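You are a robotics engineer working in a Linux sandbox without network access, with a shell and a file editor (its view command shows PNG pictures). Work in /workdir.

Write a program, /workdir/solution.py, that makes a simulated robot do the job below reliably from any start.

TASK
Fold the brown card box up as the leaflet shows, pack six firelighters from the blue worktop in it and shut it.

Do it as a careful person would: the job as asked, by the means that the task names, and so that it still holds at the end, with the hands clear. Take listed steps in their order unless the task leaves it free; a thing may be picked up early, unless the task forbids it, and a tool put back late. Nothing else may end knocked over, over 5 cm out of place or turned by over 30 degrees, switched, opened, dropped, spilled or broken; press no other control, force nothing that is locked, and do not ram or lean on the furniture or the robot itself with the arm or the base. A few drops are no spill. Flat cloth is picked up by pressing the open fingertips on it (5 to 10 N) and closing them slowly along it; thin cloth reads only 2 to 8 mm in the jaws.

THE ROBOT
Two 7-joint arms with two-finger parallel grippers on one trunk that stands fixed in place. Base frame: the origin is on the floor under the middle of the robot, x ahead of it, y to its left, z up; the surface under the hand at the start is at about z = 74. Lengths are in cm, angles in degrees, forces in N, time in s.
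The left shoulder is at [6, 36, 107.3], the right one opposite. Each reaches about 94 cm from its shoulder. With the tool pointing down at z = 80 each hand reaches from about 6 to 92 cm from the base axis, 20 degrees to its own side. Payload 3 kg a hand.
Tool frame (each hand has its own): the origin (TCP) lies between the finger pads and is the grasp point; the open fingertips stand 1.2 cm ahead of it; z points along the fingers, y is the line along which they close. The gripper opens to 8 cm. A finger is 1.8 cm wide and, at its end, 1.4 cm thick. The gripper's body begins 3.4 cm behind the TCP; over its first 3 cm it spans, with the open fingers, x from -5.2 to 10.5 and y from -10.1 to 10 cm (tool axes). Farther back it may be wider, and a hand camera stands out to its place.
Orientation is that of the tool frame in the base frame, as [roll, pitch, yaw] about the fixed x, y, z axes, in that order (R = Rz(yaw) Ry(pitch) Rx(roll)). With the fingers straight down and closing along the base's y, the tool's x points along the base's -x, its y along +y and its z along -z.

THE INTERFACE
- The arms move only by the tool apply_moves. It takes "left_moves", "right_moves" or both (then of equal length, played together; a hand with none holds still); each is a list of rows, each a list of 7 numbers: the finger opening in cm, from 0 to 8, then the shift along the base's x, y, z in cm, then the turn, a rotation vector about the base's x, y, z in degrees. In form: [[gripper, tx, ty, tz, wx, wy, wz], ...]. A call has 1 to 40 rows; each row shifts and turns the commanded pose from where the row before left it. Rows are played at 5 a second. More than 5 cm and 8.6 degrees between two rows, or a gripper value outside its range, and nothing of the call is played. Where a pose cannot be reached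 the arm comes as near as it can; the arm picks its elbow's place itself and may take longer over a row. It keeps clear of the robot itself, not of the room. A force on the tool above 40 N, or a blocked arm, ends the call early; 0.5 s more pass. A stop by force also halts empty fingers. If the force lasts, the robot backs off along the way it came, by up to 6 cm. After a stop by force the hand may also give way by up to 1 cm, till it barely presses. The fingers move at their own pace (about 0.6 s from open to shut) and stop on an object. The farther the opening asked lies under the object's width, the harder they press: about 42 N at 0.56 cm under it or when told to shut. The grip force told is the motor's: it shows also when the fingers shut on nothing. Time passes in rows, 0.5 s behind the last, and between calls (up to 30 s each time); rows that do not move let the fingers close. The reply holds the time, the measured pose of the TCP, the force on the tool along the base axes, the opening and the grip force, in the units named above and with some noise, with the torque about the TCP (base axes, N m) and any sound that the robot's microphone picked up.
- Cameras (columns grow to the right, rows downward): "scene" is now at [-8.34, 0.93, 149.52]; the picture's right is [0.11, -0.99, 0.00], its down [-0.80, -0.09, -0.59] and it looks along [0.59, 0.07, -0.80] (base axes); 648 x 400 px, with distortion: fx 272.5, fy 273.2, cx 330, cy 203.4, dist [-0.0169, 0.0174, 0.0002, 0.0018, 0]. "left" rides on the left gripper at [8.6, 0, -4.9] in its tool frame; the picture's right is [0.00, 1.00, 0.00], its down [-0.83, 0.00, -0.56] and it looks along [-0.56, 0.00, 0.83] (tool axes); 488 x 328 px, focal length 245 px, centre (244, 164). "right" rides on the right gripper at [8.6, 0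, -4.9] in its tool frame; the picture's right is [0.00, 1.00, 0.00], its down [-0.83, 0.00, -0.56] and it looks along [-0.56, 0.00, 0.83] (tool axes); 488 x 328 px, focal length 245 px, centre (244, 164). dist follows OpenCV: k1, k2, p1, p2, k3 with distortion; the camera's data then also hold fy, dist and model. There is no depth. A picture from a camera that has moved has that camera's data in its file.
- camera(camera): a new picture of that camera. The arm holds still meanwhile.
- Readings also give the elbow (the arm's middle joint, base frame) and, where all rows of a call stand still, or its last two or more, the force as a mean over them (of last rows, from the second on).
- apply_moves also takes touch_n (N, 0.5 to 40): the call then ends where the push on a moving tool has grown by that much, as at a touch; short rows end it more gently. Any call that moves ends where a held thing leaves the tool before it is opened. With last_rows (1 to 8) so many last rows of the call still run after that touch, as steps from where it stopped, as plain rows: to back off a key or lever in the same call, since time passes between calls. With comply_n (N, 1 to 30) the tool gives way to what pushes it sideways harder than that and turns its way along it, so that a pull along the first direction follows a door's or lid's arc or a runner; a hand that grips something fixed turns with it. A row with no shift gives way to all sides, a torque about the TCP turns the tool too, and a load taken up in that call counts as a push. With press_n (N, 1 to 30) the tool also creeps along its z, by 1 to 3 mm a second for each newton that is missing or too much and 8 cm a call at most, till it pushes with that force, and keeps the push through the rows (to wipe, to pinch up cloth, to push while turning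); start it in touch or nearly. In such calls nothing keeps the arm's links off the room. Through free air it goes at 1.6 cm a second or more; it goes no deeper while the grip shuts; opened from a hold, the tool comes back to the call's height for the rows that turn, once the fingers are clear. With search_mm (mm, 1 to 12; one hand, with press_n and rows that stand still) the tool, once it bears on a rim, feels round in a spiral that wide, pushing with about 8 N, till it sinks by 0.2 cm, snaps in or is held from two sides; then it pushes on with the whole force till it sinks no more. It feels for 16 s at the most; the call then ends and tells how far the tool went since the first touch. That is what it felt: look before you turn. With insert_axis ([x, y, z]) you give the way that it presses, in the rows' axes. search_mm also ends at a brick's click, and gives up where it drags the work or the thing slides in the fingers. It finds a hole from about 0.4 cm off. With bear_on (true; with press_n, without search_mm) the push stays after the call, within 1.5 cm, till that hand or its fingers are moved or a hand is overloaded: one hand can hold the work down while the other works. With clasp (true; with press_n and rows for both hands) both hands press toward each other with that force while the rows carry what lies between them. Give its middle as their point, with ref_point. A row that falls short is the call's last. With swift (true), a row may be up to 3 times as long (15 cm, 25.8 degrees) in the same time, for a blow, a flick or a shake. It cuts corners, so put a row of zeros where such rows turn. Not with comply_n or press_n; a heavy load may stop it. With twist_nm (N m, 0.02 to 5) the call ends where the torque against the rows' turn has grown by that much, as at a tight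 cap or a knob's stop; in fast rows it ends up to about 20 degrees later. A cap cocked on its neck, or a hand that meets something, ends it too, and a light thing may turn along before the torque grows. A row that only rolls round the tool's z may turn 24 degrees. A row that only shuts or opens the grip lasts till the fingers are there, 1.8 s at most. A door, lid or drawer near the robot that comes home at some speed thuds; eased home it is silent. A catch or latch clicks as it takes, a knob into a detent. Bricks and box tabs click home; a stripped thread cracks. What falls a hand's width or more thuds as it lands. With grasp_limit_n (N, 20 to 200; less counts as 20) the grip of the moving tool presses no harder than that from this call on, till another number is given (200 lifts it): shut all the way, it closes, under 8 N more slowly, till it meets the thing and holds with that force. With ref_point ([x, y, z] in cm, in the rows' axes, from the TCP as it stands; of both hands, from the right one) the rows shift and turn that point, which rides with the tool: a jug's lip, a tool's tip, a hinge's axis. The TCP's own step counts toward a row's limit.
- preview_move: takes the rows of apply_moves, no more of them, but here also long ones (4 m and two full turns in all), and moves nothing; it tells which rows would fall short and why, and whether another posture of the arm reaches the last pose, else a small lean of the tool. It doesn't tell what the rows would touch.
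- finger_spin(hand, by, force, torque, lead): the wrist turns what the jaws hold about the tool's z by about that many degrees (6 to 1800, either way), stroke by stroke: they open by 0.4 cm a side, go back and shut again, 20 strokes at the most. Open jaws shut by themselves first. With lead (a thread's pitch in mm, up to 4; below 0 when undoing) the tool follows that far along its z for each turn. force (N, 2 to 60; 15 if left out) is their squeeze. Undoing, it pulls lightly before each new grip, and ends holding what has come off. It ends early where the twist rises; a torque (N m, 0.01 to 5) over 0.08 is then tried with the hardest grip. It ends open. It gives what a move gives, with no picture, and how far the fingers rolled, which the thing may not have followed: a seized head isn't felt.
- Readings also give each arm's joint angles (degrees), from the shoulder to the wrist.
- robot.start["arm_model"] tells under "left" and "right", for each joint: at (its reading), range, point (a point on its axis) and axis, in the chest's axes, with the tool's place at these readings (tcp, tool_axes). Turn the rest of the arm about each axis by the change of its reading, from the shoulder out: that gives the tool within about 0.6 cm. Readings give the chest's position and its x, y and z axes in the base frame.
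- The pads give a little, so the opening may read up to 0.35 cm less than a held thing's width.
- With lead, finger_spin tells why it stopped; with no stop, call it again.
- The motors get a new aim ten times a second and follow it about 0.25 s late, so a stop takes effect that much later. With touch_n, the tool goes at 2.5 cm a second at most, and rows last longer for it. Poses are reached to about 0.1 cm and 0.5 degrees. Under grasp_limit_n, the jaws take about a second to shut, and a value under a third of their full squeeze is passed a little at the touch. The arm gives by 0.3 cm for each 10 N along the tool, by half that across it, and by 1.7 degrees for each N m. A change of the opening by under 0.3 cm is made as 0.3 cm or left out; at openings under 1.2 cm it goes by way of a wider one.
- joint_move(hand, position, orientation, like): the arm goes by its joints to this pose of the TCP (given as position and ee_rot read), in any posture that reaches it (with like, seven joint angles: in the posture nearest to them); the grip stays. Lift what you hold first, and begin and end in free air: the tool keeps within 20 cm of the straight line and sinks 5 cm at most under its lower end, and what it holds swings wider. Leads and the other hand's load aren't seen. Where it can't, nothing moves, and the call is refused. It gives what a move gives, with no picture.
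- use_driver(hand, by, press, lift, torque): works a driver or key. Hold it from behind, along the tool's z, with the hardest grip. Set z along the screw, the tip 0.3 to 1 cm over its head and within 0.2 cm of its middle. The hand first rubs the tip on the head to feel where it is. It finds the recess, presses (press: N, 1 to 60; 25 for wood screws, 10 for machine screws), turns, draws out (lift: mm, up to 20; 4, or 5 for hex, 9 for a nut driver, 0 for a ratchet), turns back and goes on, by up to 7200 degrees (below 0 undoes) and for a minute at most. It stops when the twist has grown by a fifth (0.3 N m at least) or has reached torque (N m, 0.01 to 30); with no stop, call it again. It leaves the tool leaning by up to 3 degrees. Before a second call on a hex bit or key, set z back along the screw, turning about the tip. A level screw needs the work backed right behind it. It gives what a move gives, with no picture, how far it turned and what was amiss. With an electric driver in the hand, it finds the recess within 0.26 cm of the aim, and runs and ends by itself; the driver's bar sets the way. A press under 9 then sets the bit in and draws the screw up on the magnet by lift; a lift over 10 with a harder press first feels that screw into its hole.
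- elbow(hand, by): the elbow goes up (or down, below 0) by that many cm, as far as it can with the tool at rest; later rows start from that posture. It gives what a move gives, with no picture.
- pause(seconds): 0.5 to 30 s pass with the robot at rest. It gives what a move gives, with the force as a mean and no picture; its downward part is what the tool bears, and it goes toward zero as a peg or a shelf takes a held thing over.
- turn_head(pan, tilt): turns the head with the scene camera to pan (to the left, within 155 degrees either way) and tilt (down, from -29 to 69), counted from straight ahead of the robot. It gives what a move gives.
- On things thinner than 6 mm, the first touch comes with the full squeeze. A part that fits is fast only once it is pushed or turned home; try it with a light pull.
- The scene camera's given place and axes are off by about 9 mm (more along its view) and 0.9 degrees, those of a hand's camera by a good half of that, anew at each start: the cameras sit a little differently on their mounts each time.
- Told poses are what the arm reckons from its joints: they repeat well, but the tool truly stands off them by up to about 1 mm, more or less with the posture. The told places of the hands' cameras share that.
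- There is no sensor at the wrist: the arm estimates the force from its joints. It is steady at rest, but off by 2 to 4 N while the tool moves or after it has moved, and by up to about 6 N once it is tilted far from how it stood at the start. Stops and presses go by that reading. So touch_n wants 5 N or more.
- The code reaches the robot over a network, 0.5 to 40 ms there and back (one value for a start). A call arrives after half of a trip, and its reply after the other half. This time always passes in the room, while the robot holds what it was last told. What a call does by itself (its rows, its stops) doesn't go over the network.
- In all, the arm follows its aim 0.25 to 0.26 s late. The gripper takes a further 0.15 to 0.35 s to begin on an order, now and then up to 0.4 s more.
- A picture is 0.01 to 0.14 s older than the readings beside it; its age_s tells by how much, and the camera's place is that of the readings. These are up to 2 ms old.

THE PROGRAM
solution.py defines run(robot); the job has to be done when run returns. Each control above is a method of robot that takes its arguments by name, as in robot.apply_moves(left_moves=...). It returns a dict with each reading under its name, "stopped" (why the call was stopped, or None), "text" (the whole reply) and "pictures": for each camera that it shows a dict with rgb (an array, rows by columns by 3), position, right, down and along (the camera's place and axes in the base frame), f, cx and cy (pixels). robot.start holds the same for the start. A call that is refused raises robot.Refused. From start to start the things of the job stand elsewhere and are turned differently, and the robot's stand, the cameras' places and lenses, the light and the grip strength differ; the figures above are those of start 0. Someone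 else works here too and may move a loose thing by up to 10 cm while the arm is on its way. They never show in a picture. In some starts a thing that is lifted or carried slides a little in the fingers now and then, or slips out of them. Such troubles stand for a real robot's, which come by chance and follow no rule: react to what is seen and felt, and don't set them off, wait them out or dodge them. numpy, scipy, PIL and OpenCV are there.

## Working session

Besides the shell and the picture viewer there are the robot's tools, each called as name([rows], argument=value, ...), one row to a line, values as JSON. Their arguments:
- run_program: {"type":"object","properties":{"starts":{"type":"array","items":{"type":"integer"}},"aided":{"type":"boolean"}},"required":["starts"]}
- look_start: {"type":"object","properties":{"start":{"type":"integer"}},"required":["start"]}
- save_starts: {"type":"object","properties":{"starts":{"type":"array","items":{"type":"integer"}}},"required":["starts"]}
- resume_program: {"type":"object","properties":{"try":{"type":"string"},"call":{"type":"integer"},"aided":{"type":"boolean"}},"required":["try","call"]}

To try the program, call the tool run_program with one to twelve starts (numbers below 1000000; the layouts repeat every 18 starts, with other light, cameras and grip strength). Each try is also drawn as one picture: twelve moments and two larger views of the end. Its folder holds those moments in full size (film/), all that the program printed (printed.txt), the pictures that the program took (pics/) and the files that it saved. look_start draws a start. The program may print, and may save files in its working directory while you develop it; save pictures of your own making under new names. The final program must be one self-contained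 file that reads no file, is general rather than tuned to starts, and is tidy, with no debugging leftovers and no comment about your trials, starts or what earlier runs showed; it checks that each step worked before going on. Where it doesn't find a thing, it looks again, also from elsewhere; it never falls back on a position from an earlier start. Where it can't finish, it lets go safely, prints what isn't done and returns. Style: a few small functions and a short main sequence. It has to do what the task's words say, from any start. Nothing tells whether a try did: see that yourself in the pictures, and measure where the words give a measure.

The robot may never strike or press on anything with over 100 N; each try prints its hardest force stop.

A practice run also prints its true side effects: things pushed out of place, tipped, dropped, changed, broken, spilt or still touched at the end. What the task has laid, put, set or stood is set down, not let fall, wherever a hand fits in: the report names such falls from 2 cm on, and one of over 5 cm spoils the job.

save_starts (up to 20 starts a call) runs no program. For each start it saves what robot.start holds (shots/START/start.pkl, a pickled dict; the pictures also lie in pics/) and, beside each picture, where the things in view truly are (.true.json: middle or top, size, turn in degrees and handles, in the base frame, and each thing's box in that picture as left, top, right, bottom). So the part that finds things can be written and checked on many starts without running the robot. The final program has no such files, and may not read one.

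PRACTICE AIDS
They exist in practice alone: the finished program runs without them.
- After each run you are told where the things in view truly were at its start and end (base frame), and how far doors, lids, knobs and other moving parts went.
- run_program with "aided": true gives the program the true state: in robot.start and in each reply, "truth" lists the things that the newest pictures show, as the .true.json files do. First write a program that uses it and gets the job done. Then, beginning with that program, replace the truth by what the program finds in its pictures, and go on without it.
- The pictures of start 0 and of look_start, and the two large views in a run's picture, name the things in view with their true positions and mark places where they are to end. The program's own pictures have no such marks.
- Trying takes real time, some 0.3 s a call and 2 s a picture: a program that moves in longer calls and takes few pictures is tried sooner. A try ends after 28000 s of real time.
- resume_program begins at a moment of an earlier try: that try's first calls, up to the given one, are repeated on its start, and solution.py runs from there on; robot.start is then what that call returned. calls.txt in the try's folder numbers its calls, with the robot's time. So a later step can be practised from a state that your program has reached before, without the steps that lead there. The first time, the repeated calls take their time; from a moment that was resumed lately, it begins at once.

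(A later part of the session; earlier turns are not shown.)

```bash
cd /workdir && cat src/p3_steps.py src/p4_main.py
```

```text
def attempt(job, what, action, done, expected=(), where=None, tries=3):
    """Repeat an action, with the box where it needs it, till a look shows that it is done."""
    for _ in range(tries):
        if done():
            return
        if where:
            place(job, *where)
        try:
            action()
            job.box.update(expected)
        except Failed as trouble:
            print(f"{what}: {trouble}")
            job.arms.let_go()
        job.look(list(expected))
    if not done():
        raise Failed(f"{what} did not succeed")


# ---------------------------------------------------------------- moving the box about

class Crease(Frame):
    """Stands under a crease of the flat blank: y points out over its flap, z up."""

    def __init__(self, frame, name, offset=(0, 0), camera=None):
        _, hinge, outward, outline = PANELS[name]
        super().__init__(*frame(*np.add(hinge, offset), 0)[:2], frame.yaw + outward - 90)
        self.length = max(np.subtract(outline, hinge) @ unit(outward))
        self.flip = rz(0 if camera is None else camera - outward - 90)

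    def pose(self, y, z, roll, opening, part=(0, 0, 0)):
        position, turn, _ = self.put((0, y, z), rx(roll) * down(180), opening, part)
        return position, turn * self.flip, opening

    def grasp(self, angle, r, opening, lift=0):
        """The jaws on both faces of the flap, when that stands at the angle."""
        return self.pose(r * cos(angle), CARD / 2 + lift + r * sin(angle), angle - 90, opening)


def route(job, goal, most):
    """Frames toward the goal. A large turn is made where there is room, and ends the route."""
    start, turn = job.frame, wrap(goal.yaw - job.box["yaw"])
    hub = np.array([max(job.edge + 19, 45), 0, TABLE])
    stops = [(start(6, 0, 0), 0)]
    if abs(turn) > 12:
        stops += [(hub, 0), (hub, turn if abs(turn) < 130 else turn / 2)]
    if abs(turn) < most:
        stops.append((goal(6, 0, 0), turn))
    frames = []
    for (a, turn_a), (b, turn_b) in zip(stops, stops[1:]):
        for t in np.linspace(0, 1, 2 + int(np.linalg.norm(b - a) / 2 + abs(turn_b - turn_a) / 5)):
            yaw = start.yaw + turn_a + t * (turn_b - turn_a)
            frames.append(Frame(*(a + t * (b - a))[:2] - 6 * unit(yaw), yaw))
    return frames


def strain(hand, way):
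    """How badly a way suits a hand."""
    twists = np.array([twist(hand, pose[0], lean_and_azimuth(pose[1])[1]) for pose in way])
    reaches = np.array([np.linalg.norm(from_shoulder(hand, pose[0])) for pose in way])
    return abs(twists - 135).max() + 8 * max(abs(reaches - 52).max() - 12, 0)


def drag(job, frames):
    """Take the flat blank along under the fingertips of both hands."""
    arms, yaw = job.arms, (frames[0].yaw + frames[-1].yaw) / 2
    diagonal = max((36, 144, 216, 324), key=lambda angle: sin(yaw + angle))
    ways = {hand: [frame.put((*(5, 0) + 13.6 * s * unit(diagonal), CARD), down(110 * s - yaw), 0,
                             (0, 0, TIP)) for frame in frames] for hand, s in SIGN.items()}
    job.approach({hand: raised(way[0], 9) for hand, way in ways.items()})
    arms.go({hand: [raised(way[0], 0.4)] for hand, way in ways.items()}, 3)
    arms.work({hand: [raised(way[0], 0.4)] * 6 for hand, way in ways.items()}, press_n=7)
    arms.aim = {hand: way[0] for hand, way in ways.items()}
    arms.work(ways, 0.5, 1.5, press_n=7)
    arms.move({hand: [raised(way[-1], z) for z in (1, 9)] for hand, way in ways.items()}, 2)


def steer(job, frames, sides):
    """Take the box along by one of its raised sides."""
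    def way(side, camera, r=3, opening=0, lift=0.15):
        return [Crease(frame, side, camera=camera).grasp(job.box[side], r, opening, lift)
                for frame in frames]

    arms = job.arms
    hand, *hold = min(((hand, side, camera) for hand in HANDS for side in sides
                       for camera in (0, 180)), key=lambda k: strain(k[0], way(*k[1:])))
    job.approach({hand: way(*hold, 10, 4)[0]})
    arms.go({hand: way(*hold, 3, 4, 0)[:1]}, 2)
    arms.pinch(hand, 30)
    arms.work({hand: way(*hold) + way(*hold, lift=0)[-1:]}, 2.5, 6)
    arms.grip(hand, 3)
    arms.go({hand: way(*hold, 10, 3)[-1:]})


def place(job, goal, within):
    """Bring the box to the goal frame, as near along x as is asked."""
    def there():
        x, y, _ = abs(job.frame(6, 0, 0) - goal(6, 0, 0))
        return x < within and y < 2 and abs(wrap(goal.yaw - job.box["yaw"])) < 2.5

    def carry():
        sides = [name for name in ("left side", "right side") if job.box[name] > 50]
        frames = route(job, goal, 130 if sides else 30)
        steer(job, frames, sides) if sides else drag(job, frames)
        job.box.update(zip(PLACE, (*frames[-1].origin[:2], frames[-1].yaw)))

    attempt(job, "moving the box", carry, there, tries=7)


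def at_edge(job, name, y=0):
    """The place at which the flap stands out over the worktop's front edge."""
    _, hinge, outward, _ = PANELS[name]
    x = job.edge - 2.8 + Crease(job.frame, name).length
    return Frame(*(x, y) - rz(180 - outward).apply([*hinge, 0])[:2], 180 - outward), 0.4


def in_middle(job, yaw=-90):
    """The place at which both hands can work on the box."""
    return Frame(max(job.edge + 14, 45), -6 * sin(yaw), yaw), 1.5


def hold_down(job, hand, u, v, azimuth, force=20):
    pose = job.frame.put((u, v, CARD + 0.4), down(azimuth), 0, (0, 0, TIP))
    job.approach({hand: raised(pose, 9)})
    job.arms.go({hand: [pose]}, 3)
    job.arms.press(hand, force, bear_on=True)


# ---------------------------------------------------------------- folding

def scoop(job, hand, crease):
    """Hook an overhanging flap from below and take it by its faces; tell how far out."""
    arms, lean, lap, opening = job.arms, 19, 1.5, 5.4
    pin = crease.length - lap / sin(lean) - 0.5

    def tip(z):
        return crease.pose(pin + z * sin(lean) / cos(lean), 0.2 + z, -lean, opening,
                           (0, -opening / 2, TIP))

    job.approach({hand: tip(10)})
    arms.go({hand: [tip(2.3)]}, 2)
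    arms.work({hand: [tip(0)]}, 0.5)
    arms.grip(hand, 0, 6, grasp_limit_n=20)
    r = crease.length - lap + TIP
    crease.origin[:2] += (arms.aim[hand][0] - crease.grasp(90 - lean, r, 0)[0])[:2]
    for _ in range(3):
        if not arms.move({hand: [crease.grasp(90 - lean, r, 0, 0.4)]}, 0.15):
            break
    arms.pinch(hand, 200)
    return r


def curl(job, name):
    """Bend a flap up at the worktop's edge. It springs back to about 68 degrees."""
    arms, crease = job.arms, Crease(job.frame, name)
    r = scoop(job, "right", crease)
    arms.work({"right": [crease.grasp(a, r, 0, 0.4) for a in np.linspace(78, 120, 7)]}, turn=3)
    arms.wait(6)
    arms.work({"right": [crease.grasp(a, r, 0, lift)
                         for a, lift in ((105, 0.3), (90, 0.2), (76, 0.1))]}, turn=4)
    arms.grip("right", 3)
    arms.go({"right": [crease.grasp(76, 10, 3)]})


def raise_flap(job, name):
    attempt(job, f"raising the {name}", lambda: curl(job, name),
            lambda: job.box[name] > 55, {name: 68}, at_edge(job, name))


def overbend(job, hand, crease, start, end, r):
    """Push a raised flap far over with the shut fingers, so that it stays upright."""
    def tip(angle):
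        return crease.pose(r * cos(angle) + CARD / 2 * sin(angle),
                           CARD / 2 * (1 - cos(angle)) + r * sin(angle), 0, 0, (0, -FINGER, TIP))

    arms = job.arms
    beside = crease.pose(crease.length * max(cos(start), 0) + 1.2,
                         min(r, crease.length * sin(start) - 0.6), 0, 0, (0, -FINGER, TIP))
    arms.travel({hand: raised(beside, 7)})
    arms.go({hand: [beside]}, 2)
    unloaded = arms.force(hand)
    arms.work({hand: [tip(a) for a in np.linspace(max(start, 75), 140, 8)]}, 0.5)
    for angle in np.linspace(147, end, int((end - 143) / 4)):
        arms.work({hand: [tip(angle)]})
        if np.linalg.norm(arms.force(hand) - unloaded) > 16:
            break
    arms.wait(7)
    arms.work({hand: [tip(a) for a in np.linspace(135, 85, 6)]}, 0.7)
    arms.go({hand: [crease.moved(tip(85), 0, 0.5, 6)]}, 2)


def fold_sides(job):
    def square_up(name):
        hold_down(job, "right", 18, 0, 0)
        overbend(job, "left", Crease(job.frame, name, (2, 0), 180), job.box[name], 175, 3.2)

    for name in ("left side", "right side"):
        raise_flap(job, name)
    for name in ("left side", "right side"):
        ears = {name.replace("side", end + " ear"): -15 for end in ("front", "back")}
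        attempt(job, f"squaring the {name}", lambda: square_up(name),
                lambda: job.box[name] > 82, {name: 88, **ears}, in_middle(job))


def swing_ear(job, side, end):
    """Take an ear by its faces and swing it far in, while the other hand holds the blank."""
    arms, frame, name = job.arms, job.frame, f"{side} {end} ear"
    s, e, hand = SIGN[side], 1 if end == "back" else -1, "right" if end == "back" else "left"

    def grasp(angle, opening, z=3.15):
        along = np.array([e * cos(angle), -s * sin(angle), 0])
        return frame.put((e * 6.83, s * 9.2, z) + 3.3 * along, down(heading(along)), opening)

    hold_down(job, OTHER[hand], *((-14, -5 * s, 180) if end == "back" else (20, 0, 0)), force=15)
    start = max(job.box[name], 0)
    arms.travel({hand: grasp(start, 4, 10)})
    arms.go({hand: [grasp(start, 4)]}, 2)
    arms.pinch(hand, 25)
    arms.work({hand: [grasp(a, 0) for a in np.linspace(start, 142, 12)]}, turn=6)
    arms.wait(6)
    arms.work({hand: [grasp(a, 0) for a in np.linspace(142, 85, 6)]}, turn=6)
    arms.grip(hand, 2.5)
    arms.go({hand: [grasp(85, 2.5, 10)]})


def fold_ears(job):
    for end in ("front", "back"):
        for side in HANDS:
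            name = f"{side} {end} ear"
            attempt(job, f"folding the {name}", lambda: swing_ear(job, side, end),
                    lambda: job.box[name] > 65, {name: 82}, in_middle(job))


def lift_front(job):
    """Take the end of the front wall's strip and lift it, while the left hand holds a side."""
    arms, crease = job.arms, Crease(job.frame, "inner", (0, -7.4))
    r = scoop(job, "right", crease)
    side = Crease(job.frame, "left side", (2.5, 0), 0)
    arms.travel({"left": side.grasp(89, 10, 4.5)})
    arms.go({"left": [side.grasp(89, 3, 4.5)]}, 2)
    arms.pinch("left", 200)
    arms.work({"left": [side.grasp(89, 2.8, 0)]})

    def lifted(wall, r=r, opening=0):
        pose = crease.grasp(71 + 0.57 * wall, r, opening, 0.4 * (1 - wall / 180))
        return crease.moved(pose, 0, -4.5 * (1 - cos(wall)), 4.5 * sin(wall))

    arms.work({"right": [lifted(wall) for wall in np.linspace(7, 55, 8)]}, 0.4, 3)
    arms.wait(6)
    arms.work({"right": [lifted(wall) for wall in (45, 38, 32)]}, 0.5, 3)
    arms.grip("right", 3)
    arms.go({"right": [lifted(32, 9, 3)]})
    arms.grip("left", 4.5)
    arms.go({"left": [side.grasp(89, 10, 4.5)]})


def break_top(job):
    """Clamp the strip across its last crease and bend the stiff crease next to it."""
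    arms, frame, wall = job.arms, job.frame, np.clip(job.box["front"], 22, 26)

    def clamp(rise, angle, r, opening=0):
        crease = job.spot("front", -11.06, 0, CARD / 2, front=wall + rise)
        return frame.put(crease, ry(angle - 90) * down(-90), opening, (0, 0, TIP + r))

    job.approach({"right": clamp(0, 66, 7, 3.2)})
    for r in (-0.15, -0.45, -0.75):
        arms.grip("right", 3.2)
        arms.work({"right": [clamp(0, 66, r, 3.2)]}, 1.5)
        arms.pinch("right", 200, most=1)
        if arms.width("right") > CARD + 0.02:
            break
    arms.work({"right": [clamp(rise, angle, r) for rise, angle in
                         ((0, 80), (0, 92), (2, 105), (4, 118))]}, 0.4, 4)
    arms.wait(6)
    arms.work({"right": [clamp(2, 90, r)]}, 0.4, 4)
    arms.grip("right", 3)
    arms.go({"right": [clamp(2, 90, 6, 3)]})


def astride(job, z, width, opening=None):
    """The right hand with one finger behind the front wall and the other in the tray."""
    return job.frame.put((-7.31, -7, z), down(-90), width if opening is None else opening,
                         (0, width / 2, TIP))


def squeeze(job, *steps):
    """Springy card that gives in the jaws stops a move, which then has to be made again."""
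    for step in steps:
        for _ in range(4):
            if not job.arms.move({"right": [astride(job, *step)]}, 0.2, grasp_limit_n=20):
                break


def roll_over(job):
    """Push the front wall up with one fingertip and roll the inner wall over the ears."""
    arms, frame, chain = job.arms, job.frame, ("front", "top", "inner")

    def finger(angles):
        over = sum(angles) > 180   # from there on the fingertip's other edge bears
        point = job.spot("inner", -14.5 + 1.1 * over, -7, 0, **dict(zip(chain, angles)))
        return frame.put(point, down(-90), 2.8, (0, -1.4 - FINGER * (not over), TIP))

    hold_down(job, "left", 19, -6, 0)
    start = np.array([job.box[name] for name in chain])
    upright = np.maximum((89, 60, 28), start * (0, 1, 1) + 10)
    before = frame.moved(finger(start), -1.5 * sin(sum(start)), 0, -1.5 * cos(sum(start)))
    arms.travel({"right": raised(before, 7)})
    arms.go({"right": [before]}, 2)
    arms.work({"right": [finger(angles) for angles in np.linspace(start, upright, 6)]}, 0.5)
    arms.work({"right": [finger(angles) for angles in np.linspace(upright, (90, 80, 58), 4)]}, 0.4)
    arms.go({"left": [raised(arms.aim["left"], 8)]})
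    squeeze(job, (3, 1.95), (2.85, 1.5))
    arms.wait(5)
    squeeze(job, (1.7, 2.1))


def lock_front(job):
    """Squeeze the two walls together and press on their top till the tabs click home."""
    arms = job.arms
    if job.box["top"] + job.box["inner"] < 130:
        roll_over(job)
    else:
        job.approach({"right": astride(job, 10, 5)})
    squeeze(job, (0.55, 2.8), (0.55, 2.2), (0.55, 1.6), (0.55, 0.95, 0))
    arms.pinch("right", 200, 0.6, 1.6)
    on_top = job.frame.put((-5.9, 7, 4.9), down(90), 0, (0, 0, TIP))
    arms.travel({"left": raised(on_top, 7)})
    arms.go({"left": [on_top]}, 2)
    for force in (20, 28, 28):
        arms.press("left", force, bear_on=True)
        for opening in (1.2, 0, 1.05):
            if arms.clicks < 2:
                arms.grip("right", opening, 5, grasp_limit_n=20)
        if arms.clicks >= 2:
            break
    arms.grip("right", 3)
    arms.wait(5)
    arms.move({"left": [raised(on_top, z) for z in (0, 7)]}, 1)
    arms.go({"right": [astride(job, 9, 0.95, 3)]}, 3)


def fold_front(job):
    attempt(job, "lifting the front wall", lambda: lift_front(job),
            lambda: job.box["front"] > 15, {"front": 26, "inner": 28}, at_edge(job, "inner", 7))
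    attempt(job, "breaking the wall's top", lambda: break_top(job),
            lambda: job.box["top"] + job.box["inner"] > 45, {"front": 24, "top": 30, "inner": 26})
    attempt(job, "locking the front wall", lambda: lock_front(job),
            lambda: job.arms.clicks >= 2 and job.box["front"] > 80,
            {"front": 89, "top": 89, "inner": 90, "left front ear": 90, "right front ear": 90})


def fold_wings(job):
    def square_up(name):
        hold_down(job, "left", -1, 0, 180)
        overbend(job, "right", Crease(job.frame, name, (0.5, 0), 0), job.box[name], 163, 2.3)

    for name in ("left wing", "flap", "right wing"):
        raise_flap(job, name)
    for name in ("left wing", "right wing"):
        attempt(job, f"squaring the {name}", lambda: square_up(name),
                lambda: job.box[name] > 88, {name: 94}, in_middle(job))


def behind_lid(job, back, lid, camera, off=0):
    """The shut fingers, leaning by 50 degrees, against the outside of the lid."""
    beyond = 1.54 * (back + lid < 40)   # a low lid lies with its end on the fingers' side
    point = job.spot("lid", 22.85 + beyond, 0, -off, back=back, lid=lid)
    side = HALF_FINGER * -cos(camera) * (1 if back + lid < 130 else -1)
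    return job.frame.put(point, ry(50) * down(camera), 0, (side, 0, TIP - beyond))


def push_back(job):
    """Lift the lid by a wing, then push it upright from behind, which bends the back wall."""
    arms, frame = job.arms, job.frame

    def wing(back, opening=0, d=2.2):
        point = job.spot("lid", 21.05, 8.7, CARD / 2 + d, back=back, lid=0)
        return frame.put(point, ry(-0.55 * back) * down(0), opening)

    hold_down(job, "left", -4.6, 0, 180, 15)
    if job.box["back"] < 12:
        arms.travel({"right": wing(0, 4, 9)})
        arms.go({"right": [wing(0, 4)]}, 2)
        arms.pinch("right", 20)
        arms.work({"right": [wing(back) for back in range(5, 41, 5)]}, 1, 4)
        arms.wait(4)
        arms.work({"right": [wing(back) for back in (35, 30, 25, 22)]}, 1, 4)
        arms.grip("right", 3)
        arms.go({"right": [wing(22, 3, 8)]})
    low = behind_lid(job, 12, 0, 180)
    arms.travel({"right": frame.moved(low, 6, 0, 10)})
    arms.go({"right": [frame.moved(low, 4, 0, 0)]}, 2)
    arms.work({"right": [behind_lid(job, back, 0, 180) for back in np.linspace(12, 92, 14)]}, 1)
    arms.wait(7)
    arms.work({"right": [behind_lid(job, back, 0, 180) for back in range(80, 39, -10)]}, 1.5)
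    arms.go({"right": [frame.moved(arms.aim["right"], 6, 0, 3)]}, 3)


def raise_back(job):
    attempt(job, "raising the back wall", lambda: push_back(job),
            lambda: job.box["back"] > 30, {"back": 42, "lid": 6}, in_middle(job))


# ---------------------------------------------------------------- the firelighters

SLOTS = [(u, v) for u in (2.75, -2.3) for v in (5.1, 0, -5.1)]


def find_firelighters(job):
    """All six, from the head's camera and, if need be, from the hands' too."""
    for forward in (0, 10, -1):
        job.overview()
        found = job.scene.firelighters(job.edge)
        for view in job.side_views(forward, 110) if len(found) < 6 else ():
            found += [seen for seen in view.firelighters(job.edge) if room(seen, found) > 3]
        if len(found) == 6:
            job.arms.rest()
            return found
    raise Failed("not all six firelighters are in sight")


def room(point, others):
    """The distance to the nearest of the others."""
    return min((np.linalg.norm(np.subtract(point[:2], other[:2])) for other in others), default=99)


def fetch(job, hand, spot, others, azimuth):
    """Take a firelighter, after a close look, with the fingers clear of the others."""
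    def clearance(azimuth):
        return min(room(spot + side * unit(azimuth + 90), others) for side in (-4.2, 4.2))

    arms = job.arms
    azimuth = max(azimuth + np.array([0, 15, -15, 30, -30, 45, -45, 60, -60, 75, -75, 90]),
                  key=lambda a: min(clearance(a), 4.5))
    arms.travel({hand: put([*spot, TABLE + 12], down(azimuth), 7)})
    near = [seen for seen in job.view(hand).firelighters(job.edge) if room(seen, [spot]) < 2]
    if not near:
        raise Failed("a firelighter is no longer where it was")
    arms.go({hand: [put([*near[0], TABLE + 6], down(azimuth), 7)]})
    arms.work({hand: [put([*near[0], TABLE + 2.3], down(azimuth), 7)]}, 1, touch_n=10)
    arms.pinch(hand, 20, 4, 4.9)


def deliver(job, hand, stops, azimuth, lift, floor=0):
    """Carry the firelighter low along the stops and set it down at the last."""
    arms = job.arms
    start, turn = arms.pose(hand)
    way = [put([*stop[:2], TABLE + 2.3 + lift], down(azimuth), 0) for stop in stops]
    arms.work({hand: [(start + (0, 0, lift), turn, 0), *way]}, 2.5)
    arms.move({hand: [put([*stops[-1][:2], TABLE + 2.3 + floor], down(azimuth), 0)]}, 0.5, touch_n=7)
    arms.take_stock(hand)
    arms.grip(hand, 5.1)
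    arms.go({hand: [put([*stops[-1][:2], TABLE + 8], down(azimuth), 5.1)]}, 2)


def shift_all(job, what, misplaced, move):
    """Move firelighters one by one till none is misplaced."""
    for _ in range(14):
        found = find_firelighters(job)
        wrong = [spot for spot in found if misplaced(spot)]
        if not wrong:
            return
        spot = min(wrong, key=lambda spot: abs(spot[1]))
        try:
            move("left" if spot[1] > 0 else "right", spot,
                 [other for other in found if other is not spot])
        except Failed as trouble:
            print(f"{what}: {trouble}")
            job.arms.let_go()
    raise Failed(f"{what} did not succeed")


def clear_space(job):
    def park(hand, spot, others):
        bays = [(max(job.edge + 10, 36) + 8 * i, y * SIGN[hand]) for y in (44, 52) for i in range(4)]
        fetch(job, hand, spot, others, 180)
        deliver(job, hand, [max(bays, key=lambda bay: min(room(bay, others), 7.5))], 180, 3.2)

    shift_all(job, "clearing the worktop", lambda spot: abs(spot[1]) < 41, park)
    job.look()


def pack(job):
    def slots():
        return [job.frame(u, v, 0) for u, v in SLOTS]

    def put_in(hand, spot, others):
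        job.look()
        s, free = SIGN[hand], [slot for slot in slots() if room(slot, others) > 3]
        slot = max(free, key=lambda slot: s * slot[1])
        fetch(job, hand, spot, others, 135 * s)
        stops = [slot + (0, 14 * s, 0), slot] if room(spot, [slot]) > 14 else [slot]
        deliver(job, hand, stops, job.box["yaw"] + 135 * s, 4.8, CARD)

    place(job, *in_middle(job, 0))
    shift_all(job, "packing", lambda spot: room(spot, slots()) > 1.2, put_in)


# ---------------------------------------------------------------- shutting

def close_lid(job):
    """Push the lid over against a stop at the front wall, tuck the flap in and press it home."""
    arms, frame = job.arms, job.frame

    def front(point, lean=52, off=0):
        return frame.put(point, ry(-lean) * down(0), 0, (HALF_FINGER, 0, TIP + off))

    def on_flap(lid, flap, lean=52, r=1.8, off=0):
        return front(job.spot("flap", 24.39 + r, 0, 0, back=90, lid=lid, flap=flap), lean, off)

    def on_corner(lid, du=0, dz=0):
        """Open fingers astride the rear top corner: one behind the wall, one on the lid."""
        return frame.put((7.35 + du, 0, 3 + dz), ry(101 - lid) * down(90), 6, (0, 3, TIP))

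    job.approach({"left": front((-10, 0, 11))})
    arms.go({"left": [front((-10, 0, 3.3))]}, 3)
    arms.work({"left": [front((-7.35, 0, 3.3))]}, 1)
    behind = behind_lid(job, 42, 0, 0, 3)
    arms.travel({"right": frame.moved(behind, 6, 0, 10)})
    arms.go({"right": [frame.moved(behind, 4, 0, 2), behind]}, 2)
    arms.work({"right": [behind_lid(job, back, 0, 0) for back in range(40, 89, 8)]}, 1)
    arms.work({"right": [behind_lid(job, np.interp(lid, (20, 48, 67), (86, 84, 86)), lid, 0)
                         for lid in range(11, 68, 4)]}, 0.7, 4)
    arms.work({"left": [front((-10, 0, 3.3)), on_flap(63, 68, off=3)]}, 2)
    arms.work({"left": [on_flap(63, 68), on_flap(65, 76)]}, 0.5)
    arms.work({"right": [behind_lid(job, 86, 67, 0, 2)]}, 1.5)
    arms.work({"right": [frame.moved(arms.aim["right"], 12, 0, 3), on_corner(62, 6, 6),
                         on_corner(62, 1.5, 1)]}, 2)
    arms.work({"right": [on_corner(62, 0.7), on_corner(64)]}, 0.4)
    for lid, flap, lean, r in ((67, 82, 48, 2), (70, 92, 45, 2), (73, 102, 42, 2),
                               (76, 103, 40, 2), (79, 102, 38, 1.5), (82, 101, 36, 1)):
        arms.work({"left": [on_flap(lid, flap, lean, r)], "right": [on_corner(lid)]}, 0.25, 2)
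    arms.work({"left": [frame.moved(arms.aim["left"], -2, 0, 0.6)]}, 0.25)
    arms.work({"left": [frame.moved(arms.aim["left"], -8, 0, 6)]}, 3)
    arms.work({"right": [on_corner(lid) for lid in (86, 90)]}, 0.25, 2)
    arms.wait(8)
    arms.work({"right": [on_corner(90, 0.6, 1)]}, 0.3)
    arms.go({"right": [on_corner(90, 0.6, 13)]}, 2)


def shut(job):
    attempt(job, "shutting the lid", lambda: close_lid(job),
            lambda: job.box["back"] > 82 and job.box["back"] + job.box["lid"] > 175,
            {"back": 88, "lid": 92}, in_middle(job))


# ---------------------------------------------------------------- the job

STEPS = (
    ("find the blank", Job.survey),
    ("clear a space", clear_space),
    ("fold up the sides", fold_sides),
    ("fold in the ears", fold_ears),
    ("roll the front wall into its slots", fold_front),
    ("fold the lid's wings and flap", fold_wings),
    ("raise the back wall", raise_back),
    ("pack the firelighters", pack),
    ("shut the lid", shut),
)


def run(robot):
    job = Job(robot)
    for number, (_, step) in enumerate(STEPS):
        try:
            step(job)
        except Failed as trouble:
            print(f"Stopped: {trouble}. Not done:", "; ".join(name for name, _ in STEPS[number:]))
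            try:
                job.arms.let_go()
            except Failed as trouble:
                print(f"The hands could not be cleared: {trouble}")
            return
    print("The box is folded, packed and shut.")
```

```bash
cd /workdir; cat dev/hooks.py; cat dev/lib.py; cat dev/build.py; cat dev/ed.py; cat dev/show.py; ls runs | tail -30
```

```text
# ================================================================ dev hooks (never in the final file)
import json, sys, pickle, traceback
np.set_printoptions(precision=2, suppress=True, linewidth=200)
LOG = open("log.txt", "w")
def log(*a): print(*a, file=LOG, flush=True)
_print = print
def print(*a, **k):
    if "file" not in k: _print("PRINT", D.n, *a, file=LOG, flush=True)
    _print(*a, **k)
SHORT = {"front wall": "front", "wall top": "top", "inner wall": "inner", "back wall": "back", "lid flap": "flap",
         "left lid wing": "left wing", "right lid wing": "right wing"}
def abbr(k): return k.replace("left ", "L").replace("right ", "R").replace("front ear", "fe").replace("back ear", "be").replace("wing", "w").replace("side", "s")
class D: n = 0; A = {}; live = {}; box = None; discs = []; job = None; shown = {}
def angles(A): return " ".join("%s:%d" % (abbr(k), round(v)) for k, v in A.items())
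_call = Arms.call
def call(self, control, **kw):
    D.n += 1
    r = _call(self, control, **kw)
    T = r.get("truth", [])
    D.live = {SHORT.get(t["name"][15:], t["name"][15:]): t["now"] for t in T if "now" in t}
    D.A.update(D.live)
    for t in T:
        if t["name"] == "brown card box": D.box = (*t["centre"], t["yaw"] + 90)
    D.discs = [t["centre"] for t in T if t["name"] == "firelighter"]
    extra = [l for l in r.get("text", "").split("\n") if l and not l.startswith(("time_s", "left_", "right_", "chest", "head pan", "left joints allow", "right joints allow", "stops so far", "taken"))]
    f = sys._getframe(1); names = []
    while f and len(names) < 9:
        names.append("%s:%d" % (f.f_code.co_name, f.f_lineno)); f = f.f_back
    names = [n for n in names if n.split(":")[0] not in ("move", "work", "grip", "go", "call", "<lambda>", "attempt", "wait", "look_", "view")]
    if extra: log("  TEXT", D.n, names[:2], " | ".join(extra)[:200])
    if control in ("apply_moves", "pause") and not names[0].startswith("travel"):
        changed = {k: v for k, v in D.live.items() if abs(v - D.shown.get(k, 0)) > 1.5}; D.shown.update(changed)
        hands = [h for h in HANDS if h + "_moves" in kw] or HANDS
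        log("   .", D.n, names[0], *["%s g%.2f F%s" % (h[0], self.width(h), self.force(h).round().astype(int)) for h in hands], np.array(D.box or []), angles(changed))
    return r
Arms.call = call
def compare(job, tag):
    b = job.box
    err = np.array([b["x"] - D.box[0], b["y"] - D.box[1], wrap(b["yaw"] - D.box[3])]) if D.box else None
    log(tag, D.n, "t=%d" % job.arms.reply["time_s"], np.array([b["x"], b["y"], wrap(b["yaw"])]).round(1), "err", err,
        " ".join("%s:%d/%d" % (abbr(k), round(b[k]), round(D.A.get(k, 0))) for k in FOLDS if abs(b[k]) > 3 or abs(D.A.get(k, 0)) > 3))
    with open("states.txt", "a") as f:
        f.write(json.dumps(dict(n=D.n, step=D.step, box={k: float(v) for k, v in b.items()}, edge=float(job.edge or 0), clicks=job.arms.clicks,
                                mounts={k: v.tolist() for k, v in job.mounts.items()})) + "\n")
_look = Job.look
def look_(self, *a):
    try: _look(self, *a)
    finally: compare(self, "LOOK")
Job.look = look_
_shows = View.shows
def shows(self, solids):
    ok = _shows(self, solids)
    if not ok:
        log("  BADVIEW", D.n, self.camera); im = self.picture["rgb"][:self.hue.shape[0], :, ::-1].copy()
        im[self.misfit(solids)] = (0, 0, 255); cv2.imwrite("bad_%d_%s.png" % (D.n, self.camera), im)
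    return ok
View.shows = shows
_search = search
def search(views, box, steps):
    if len(views) == 3 and SAVE: pickle.dump(([(v.camera, v.picture, v.mount) for v in views], box, steps, dict(D.A), D.box), open("look_%04d.pkl" % D.n, "wb"))
    return _search(views, box, steps)
_attempt = attempt
def attempt(job, what, action, *a, **k):
    def act():
        log("DO", what, D.n); action()
    return _attempt(job, what, act, *a, **k)
def wrapped(i, name, step):
    def go(job):
        D.step = i
        if RESUME and i == RESUME["step"]:
            job.box, job.edge, job.arms.clicks, D.n = RESUME["box"], RESUME["edge"], RESUME["clicks"], RESUME["n"]
            job.mounts = {k: np.array(v) for k, v in RESUME["mounts"].items()}; job.overview()
        if (RESUME and i < RESUME["step"]) or i > LAST: return
        log("STEP", i, name, D.n)
        try: step(job)
        except Failed: raise
        except Exception: log(traceback.format_exc()); raise
        D.step = i + 1; compare(job, "END")
        if i == 0: log("edge", job.edge, job.mounts)
    return name, go
STEPS = [wrapped(i, *s) for i, s in enumerate(STEPS)]
import glob,json,sys,pickle
exec(''.join(open(f).read() for f in sorted(glob.glob('/workdir/src/p*.py'))))
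np.set_printoptions(precision=2, suppress=True, linewidth=200)
def pic(path):
    p=json.load(open(path[:-4]+'.json')); p['rgb']=cv2.imread(path)[...,::-1].copy(); return p
def mounts(run):
    return {k:np.array(v) for k,v in json.loads(open(f'/workdir/runs/{run}/states.txt').readline())['mounts'].items()}
def load(run,n):
    f=glob.glob(f'/workdir/runs/{run}/pics/{n:03d}_*.png')[0]; c=f.split('_')[-1][:-4]
    return View(c,pic(f),mounts(run)[c])
def looks(run):
    "yield (n, state before, views) for every look of a run"
    S=[json.loads(l) for l in open(f'/workdir/runs/{run}/states.txt')]
    cams=[int(l.split()[0]) for l in open(f'/workdir/runs/{run}/calls.txt') if l.split()[-1]=='camera']
    files=sorted(glob.glob(f'/workdir/runs/{run}/pics/*.png'),key=lambda f:int(f.split('/')[-1].split('_')[0]))[3:]
    assert len(cams)==len(files),(len(cams),len(files))
    out={}
    for s in S:
        fs=[f for c,f in zip(cams,files) if c<=s['n']][-3:]
        out[s['n']]=(s,[View(f.split('_')[-1][:-4],pic(f),np.array(s['mounts'][f.split('_')[-1][:-4]])) for f in fs] if 0 else fs)
    return out
def views_of(s,fs): return [View(f.split('_')[-1][:-4],pic(f),np.array(s['mounts'][f.split('_')[-1][:-4]])) for f in fs]
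def overlay(v,box,k=3,crop=True):
    im=cv2.resize(v.picture['rgb'][:v.hue.shape[0],:,::-1],None,fx=k,fy=k,interpolation=cv2.INTER_CUBIC); P=[]
    for sol in corners(box):
        p=(v.project(sol)+0.5)*k-0.5; P.append(p); cv2.polylines(im,[cv2.convexHull((p*16).astype('i4'))],True,(0,255,0),1,cv2.LINE_AA,4)
    P=np.concatenate(P); a=np.maximum(P.min(0)-30,0).astype(int); b=(P.max(0)+30).astype(int)
    return im[a[1]:b[1],a[0]:b[0]]
def tile(ims,name='/workdir/pics/v.png'):
    h=max(i.shape[0] for i in ims); cv2.imwrite(name,np.hstack([cv2.copyMakeBorder(i,0,h-i.shape[0],0,4,0) for i in ims]))
# build.py final | dev [last=N] [run=DIR call=N] [save=1] [extra=file]
import sys,json,py_compile,glob
src=''.join(open(f).read() for f in sorted(glob.glob('/workdir/src/p*.py')))
if sys.argv[1]!='final':
    o=dict(a.split('=') for a in sys.argv[2:]); R=None
    if 'run' in o:
        S=[json.loads(l) for l in open(glob.glob('/workdir/runs/%s*/states.txt'%o['run'])[0])]
        R=[s for s in S if s['n']<=int(o['call'])][-1]; print('resume at call',R['n'],'step',R['step'])
        if 'step' in o: R['step']=int(o['step'])
    src+='\nRESUME=%r\nLAST=%s\nSAVE=%s\n'%(R,o.get('last',99),o.get('save',1))+open('/workdir/dev/hooks.py').read()
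    if 'extra' in o: src+=open('/workdir/dev/'+o['extra']).read()
open('/workdir/solution.py','w').write(src); py_compile.compile('/workdir/solution.py',doraise=True)
V='/workdir/src/p2_vision.py'; S='/workdir/src/p3_steps.py'; M='/workdir/src/p4_main.py'; A='/workdir/src/p1_motion.py'
def sub(f,a,b):
    s=open(f).read(); assert s.count(a)==1,(f,a,s.count(a)); open(f,'w').write(s.replace(a,b))
def span(f,a,z,b):
    "replace from a up to (not including) z"
    s=open(f).read(); assert s.count(a)==1,(a,s.count(a)); i=s.index(a); j=s.index(z,i+1); open(f,'w').write(s[:i]+b+s[j:])
import sys,cv2,numpy as np
# show.py out-scale files... : hand pictures turned upright, tiled
k=float(sys.argv[1]); ims=[cv2.imread(f) for f in sys.argv[2:]]
ims=[cv2.resize(i,(int(488*k),int(328*k)),interpolation=cv2.INTER_CUBIC) for i in ims]
n=1 if len(ims)==1 else 2 if len(ims)<=4 else 3
while len(ims)%n: ims.append(ims[0]*0)
cv2.imwrite('/workdir/pics/v.png',np.vstack([np.hstack(ims[i:i+n]) for i in range(0,len(ims),n)]))
047_start1
048_start1
049_start1
050_start1
051_start1
052_start1
053_start1
054_start1
055_start1
056_start1
057_start0
057_start2
057_start3
059_start2
059_start3
060_start2
061_start1
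061_start2
061_start3
061_start4
061_start5
061_start6
062_start1
062_start2
062_start4
062_start5
063_start1
063_start2
063_start4
063_start5
```

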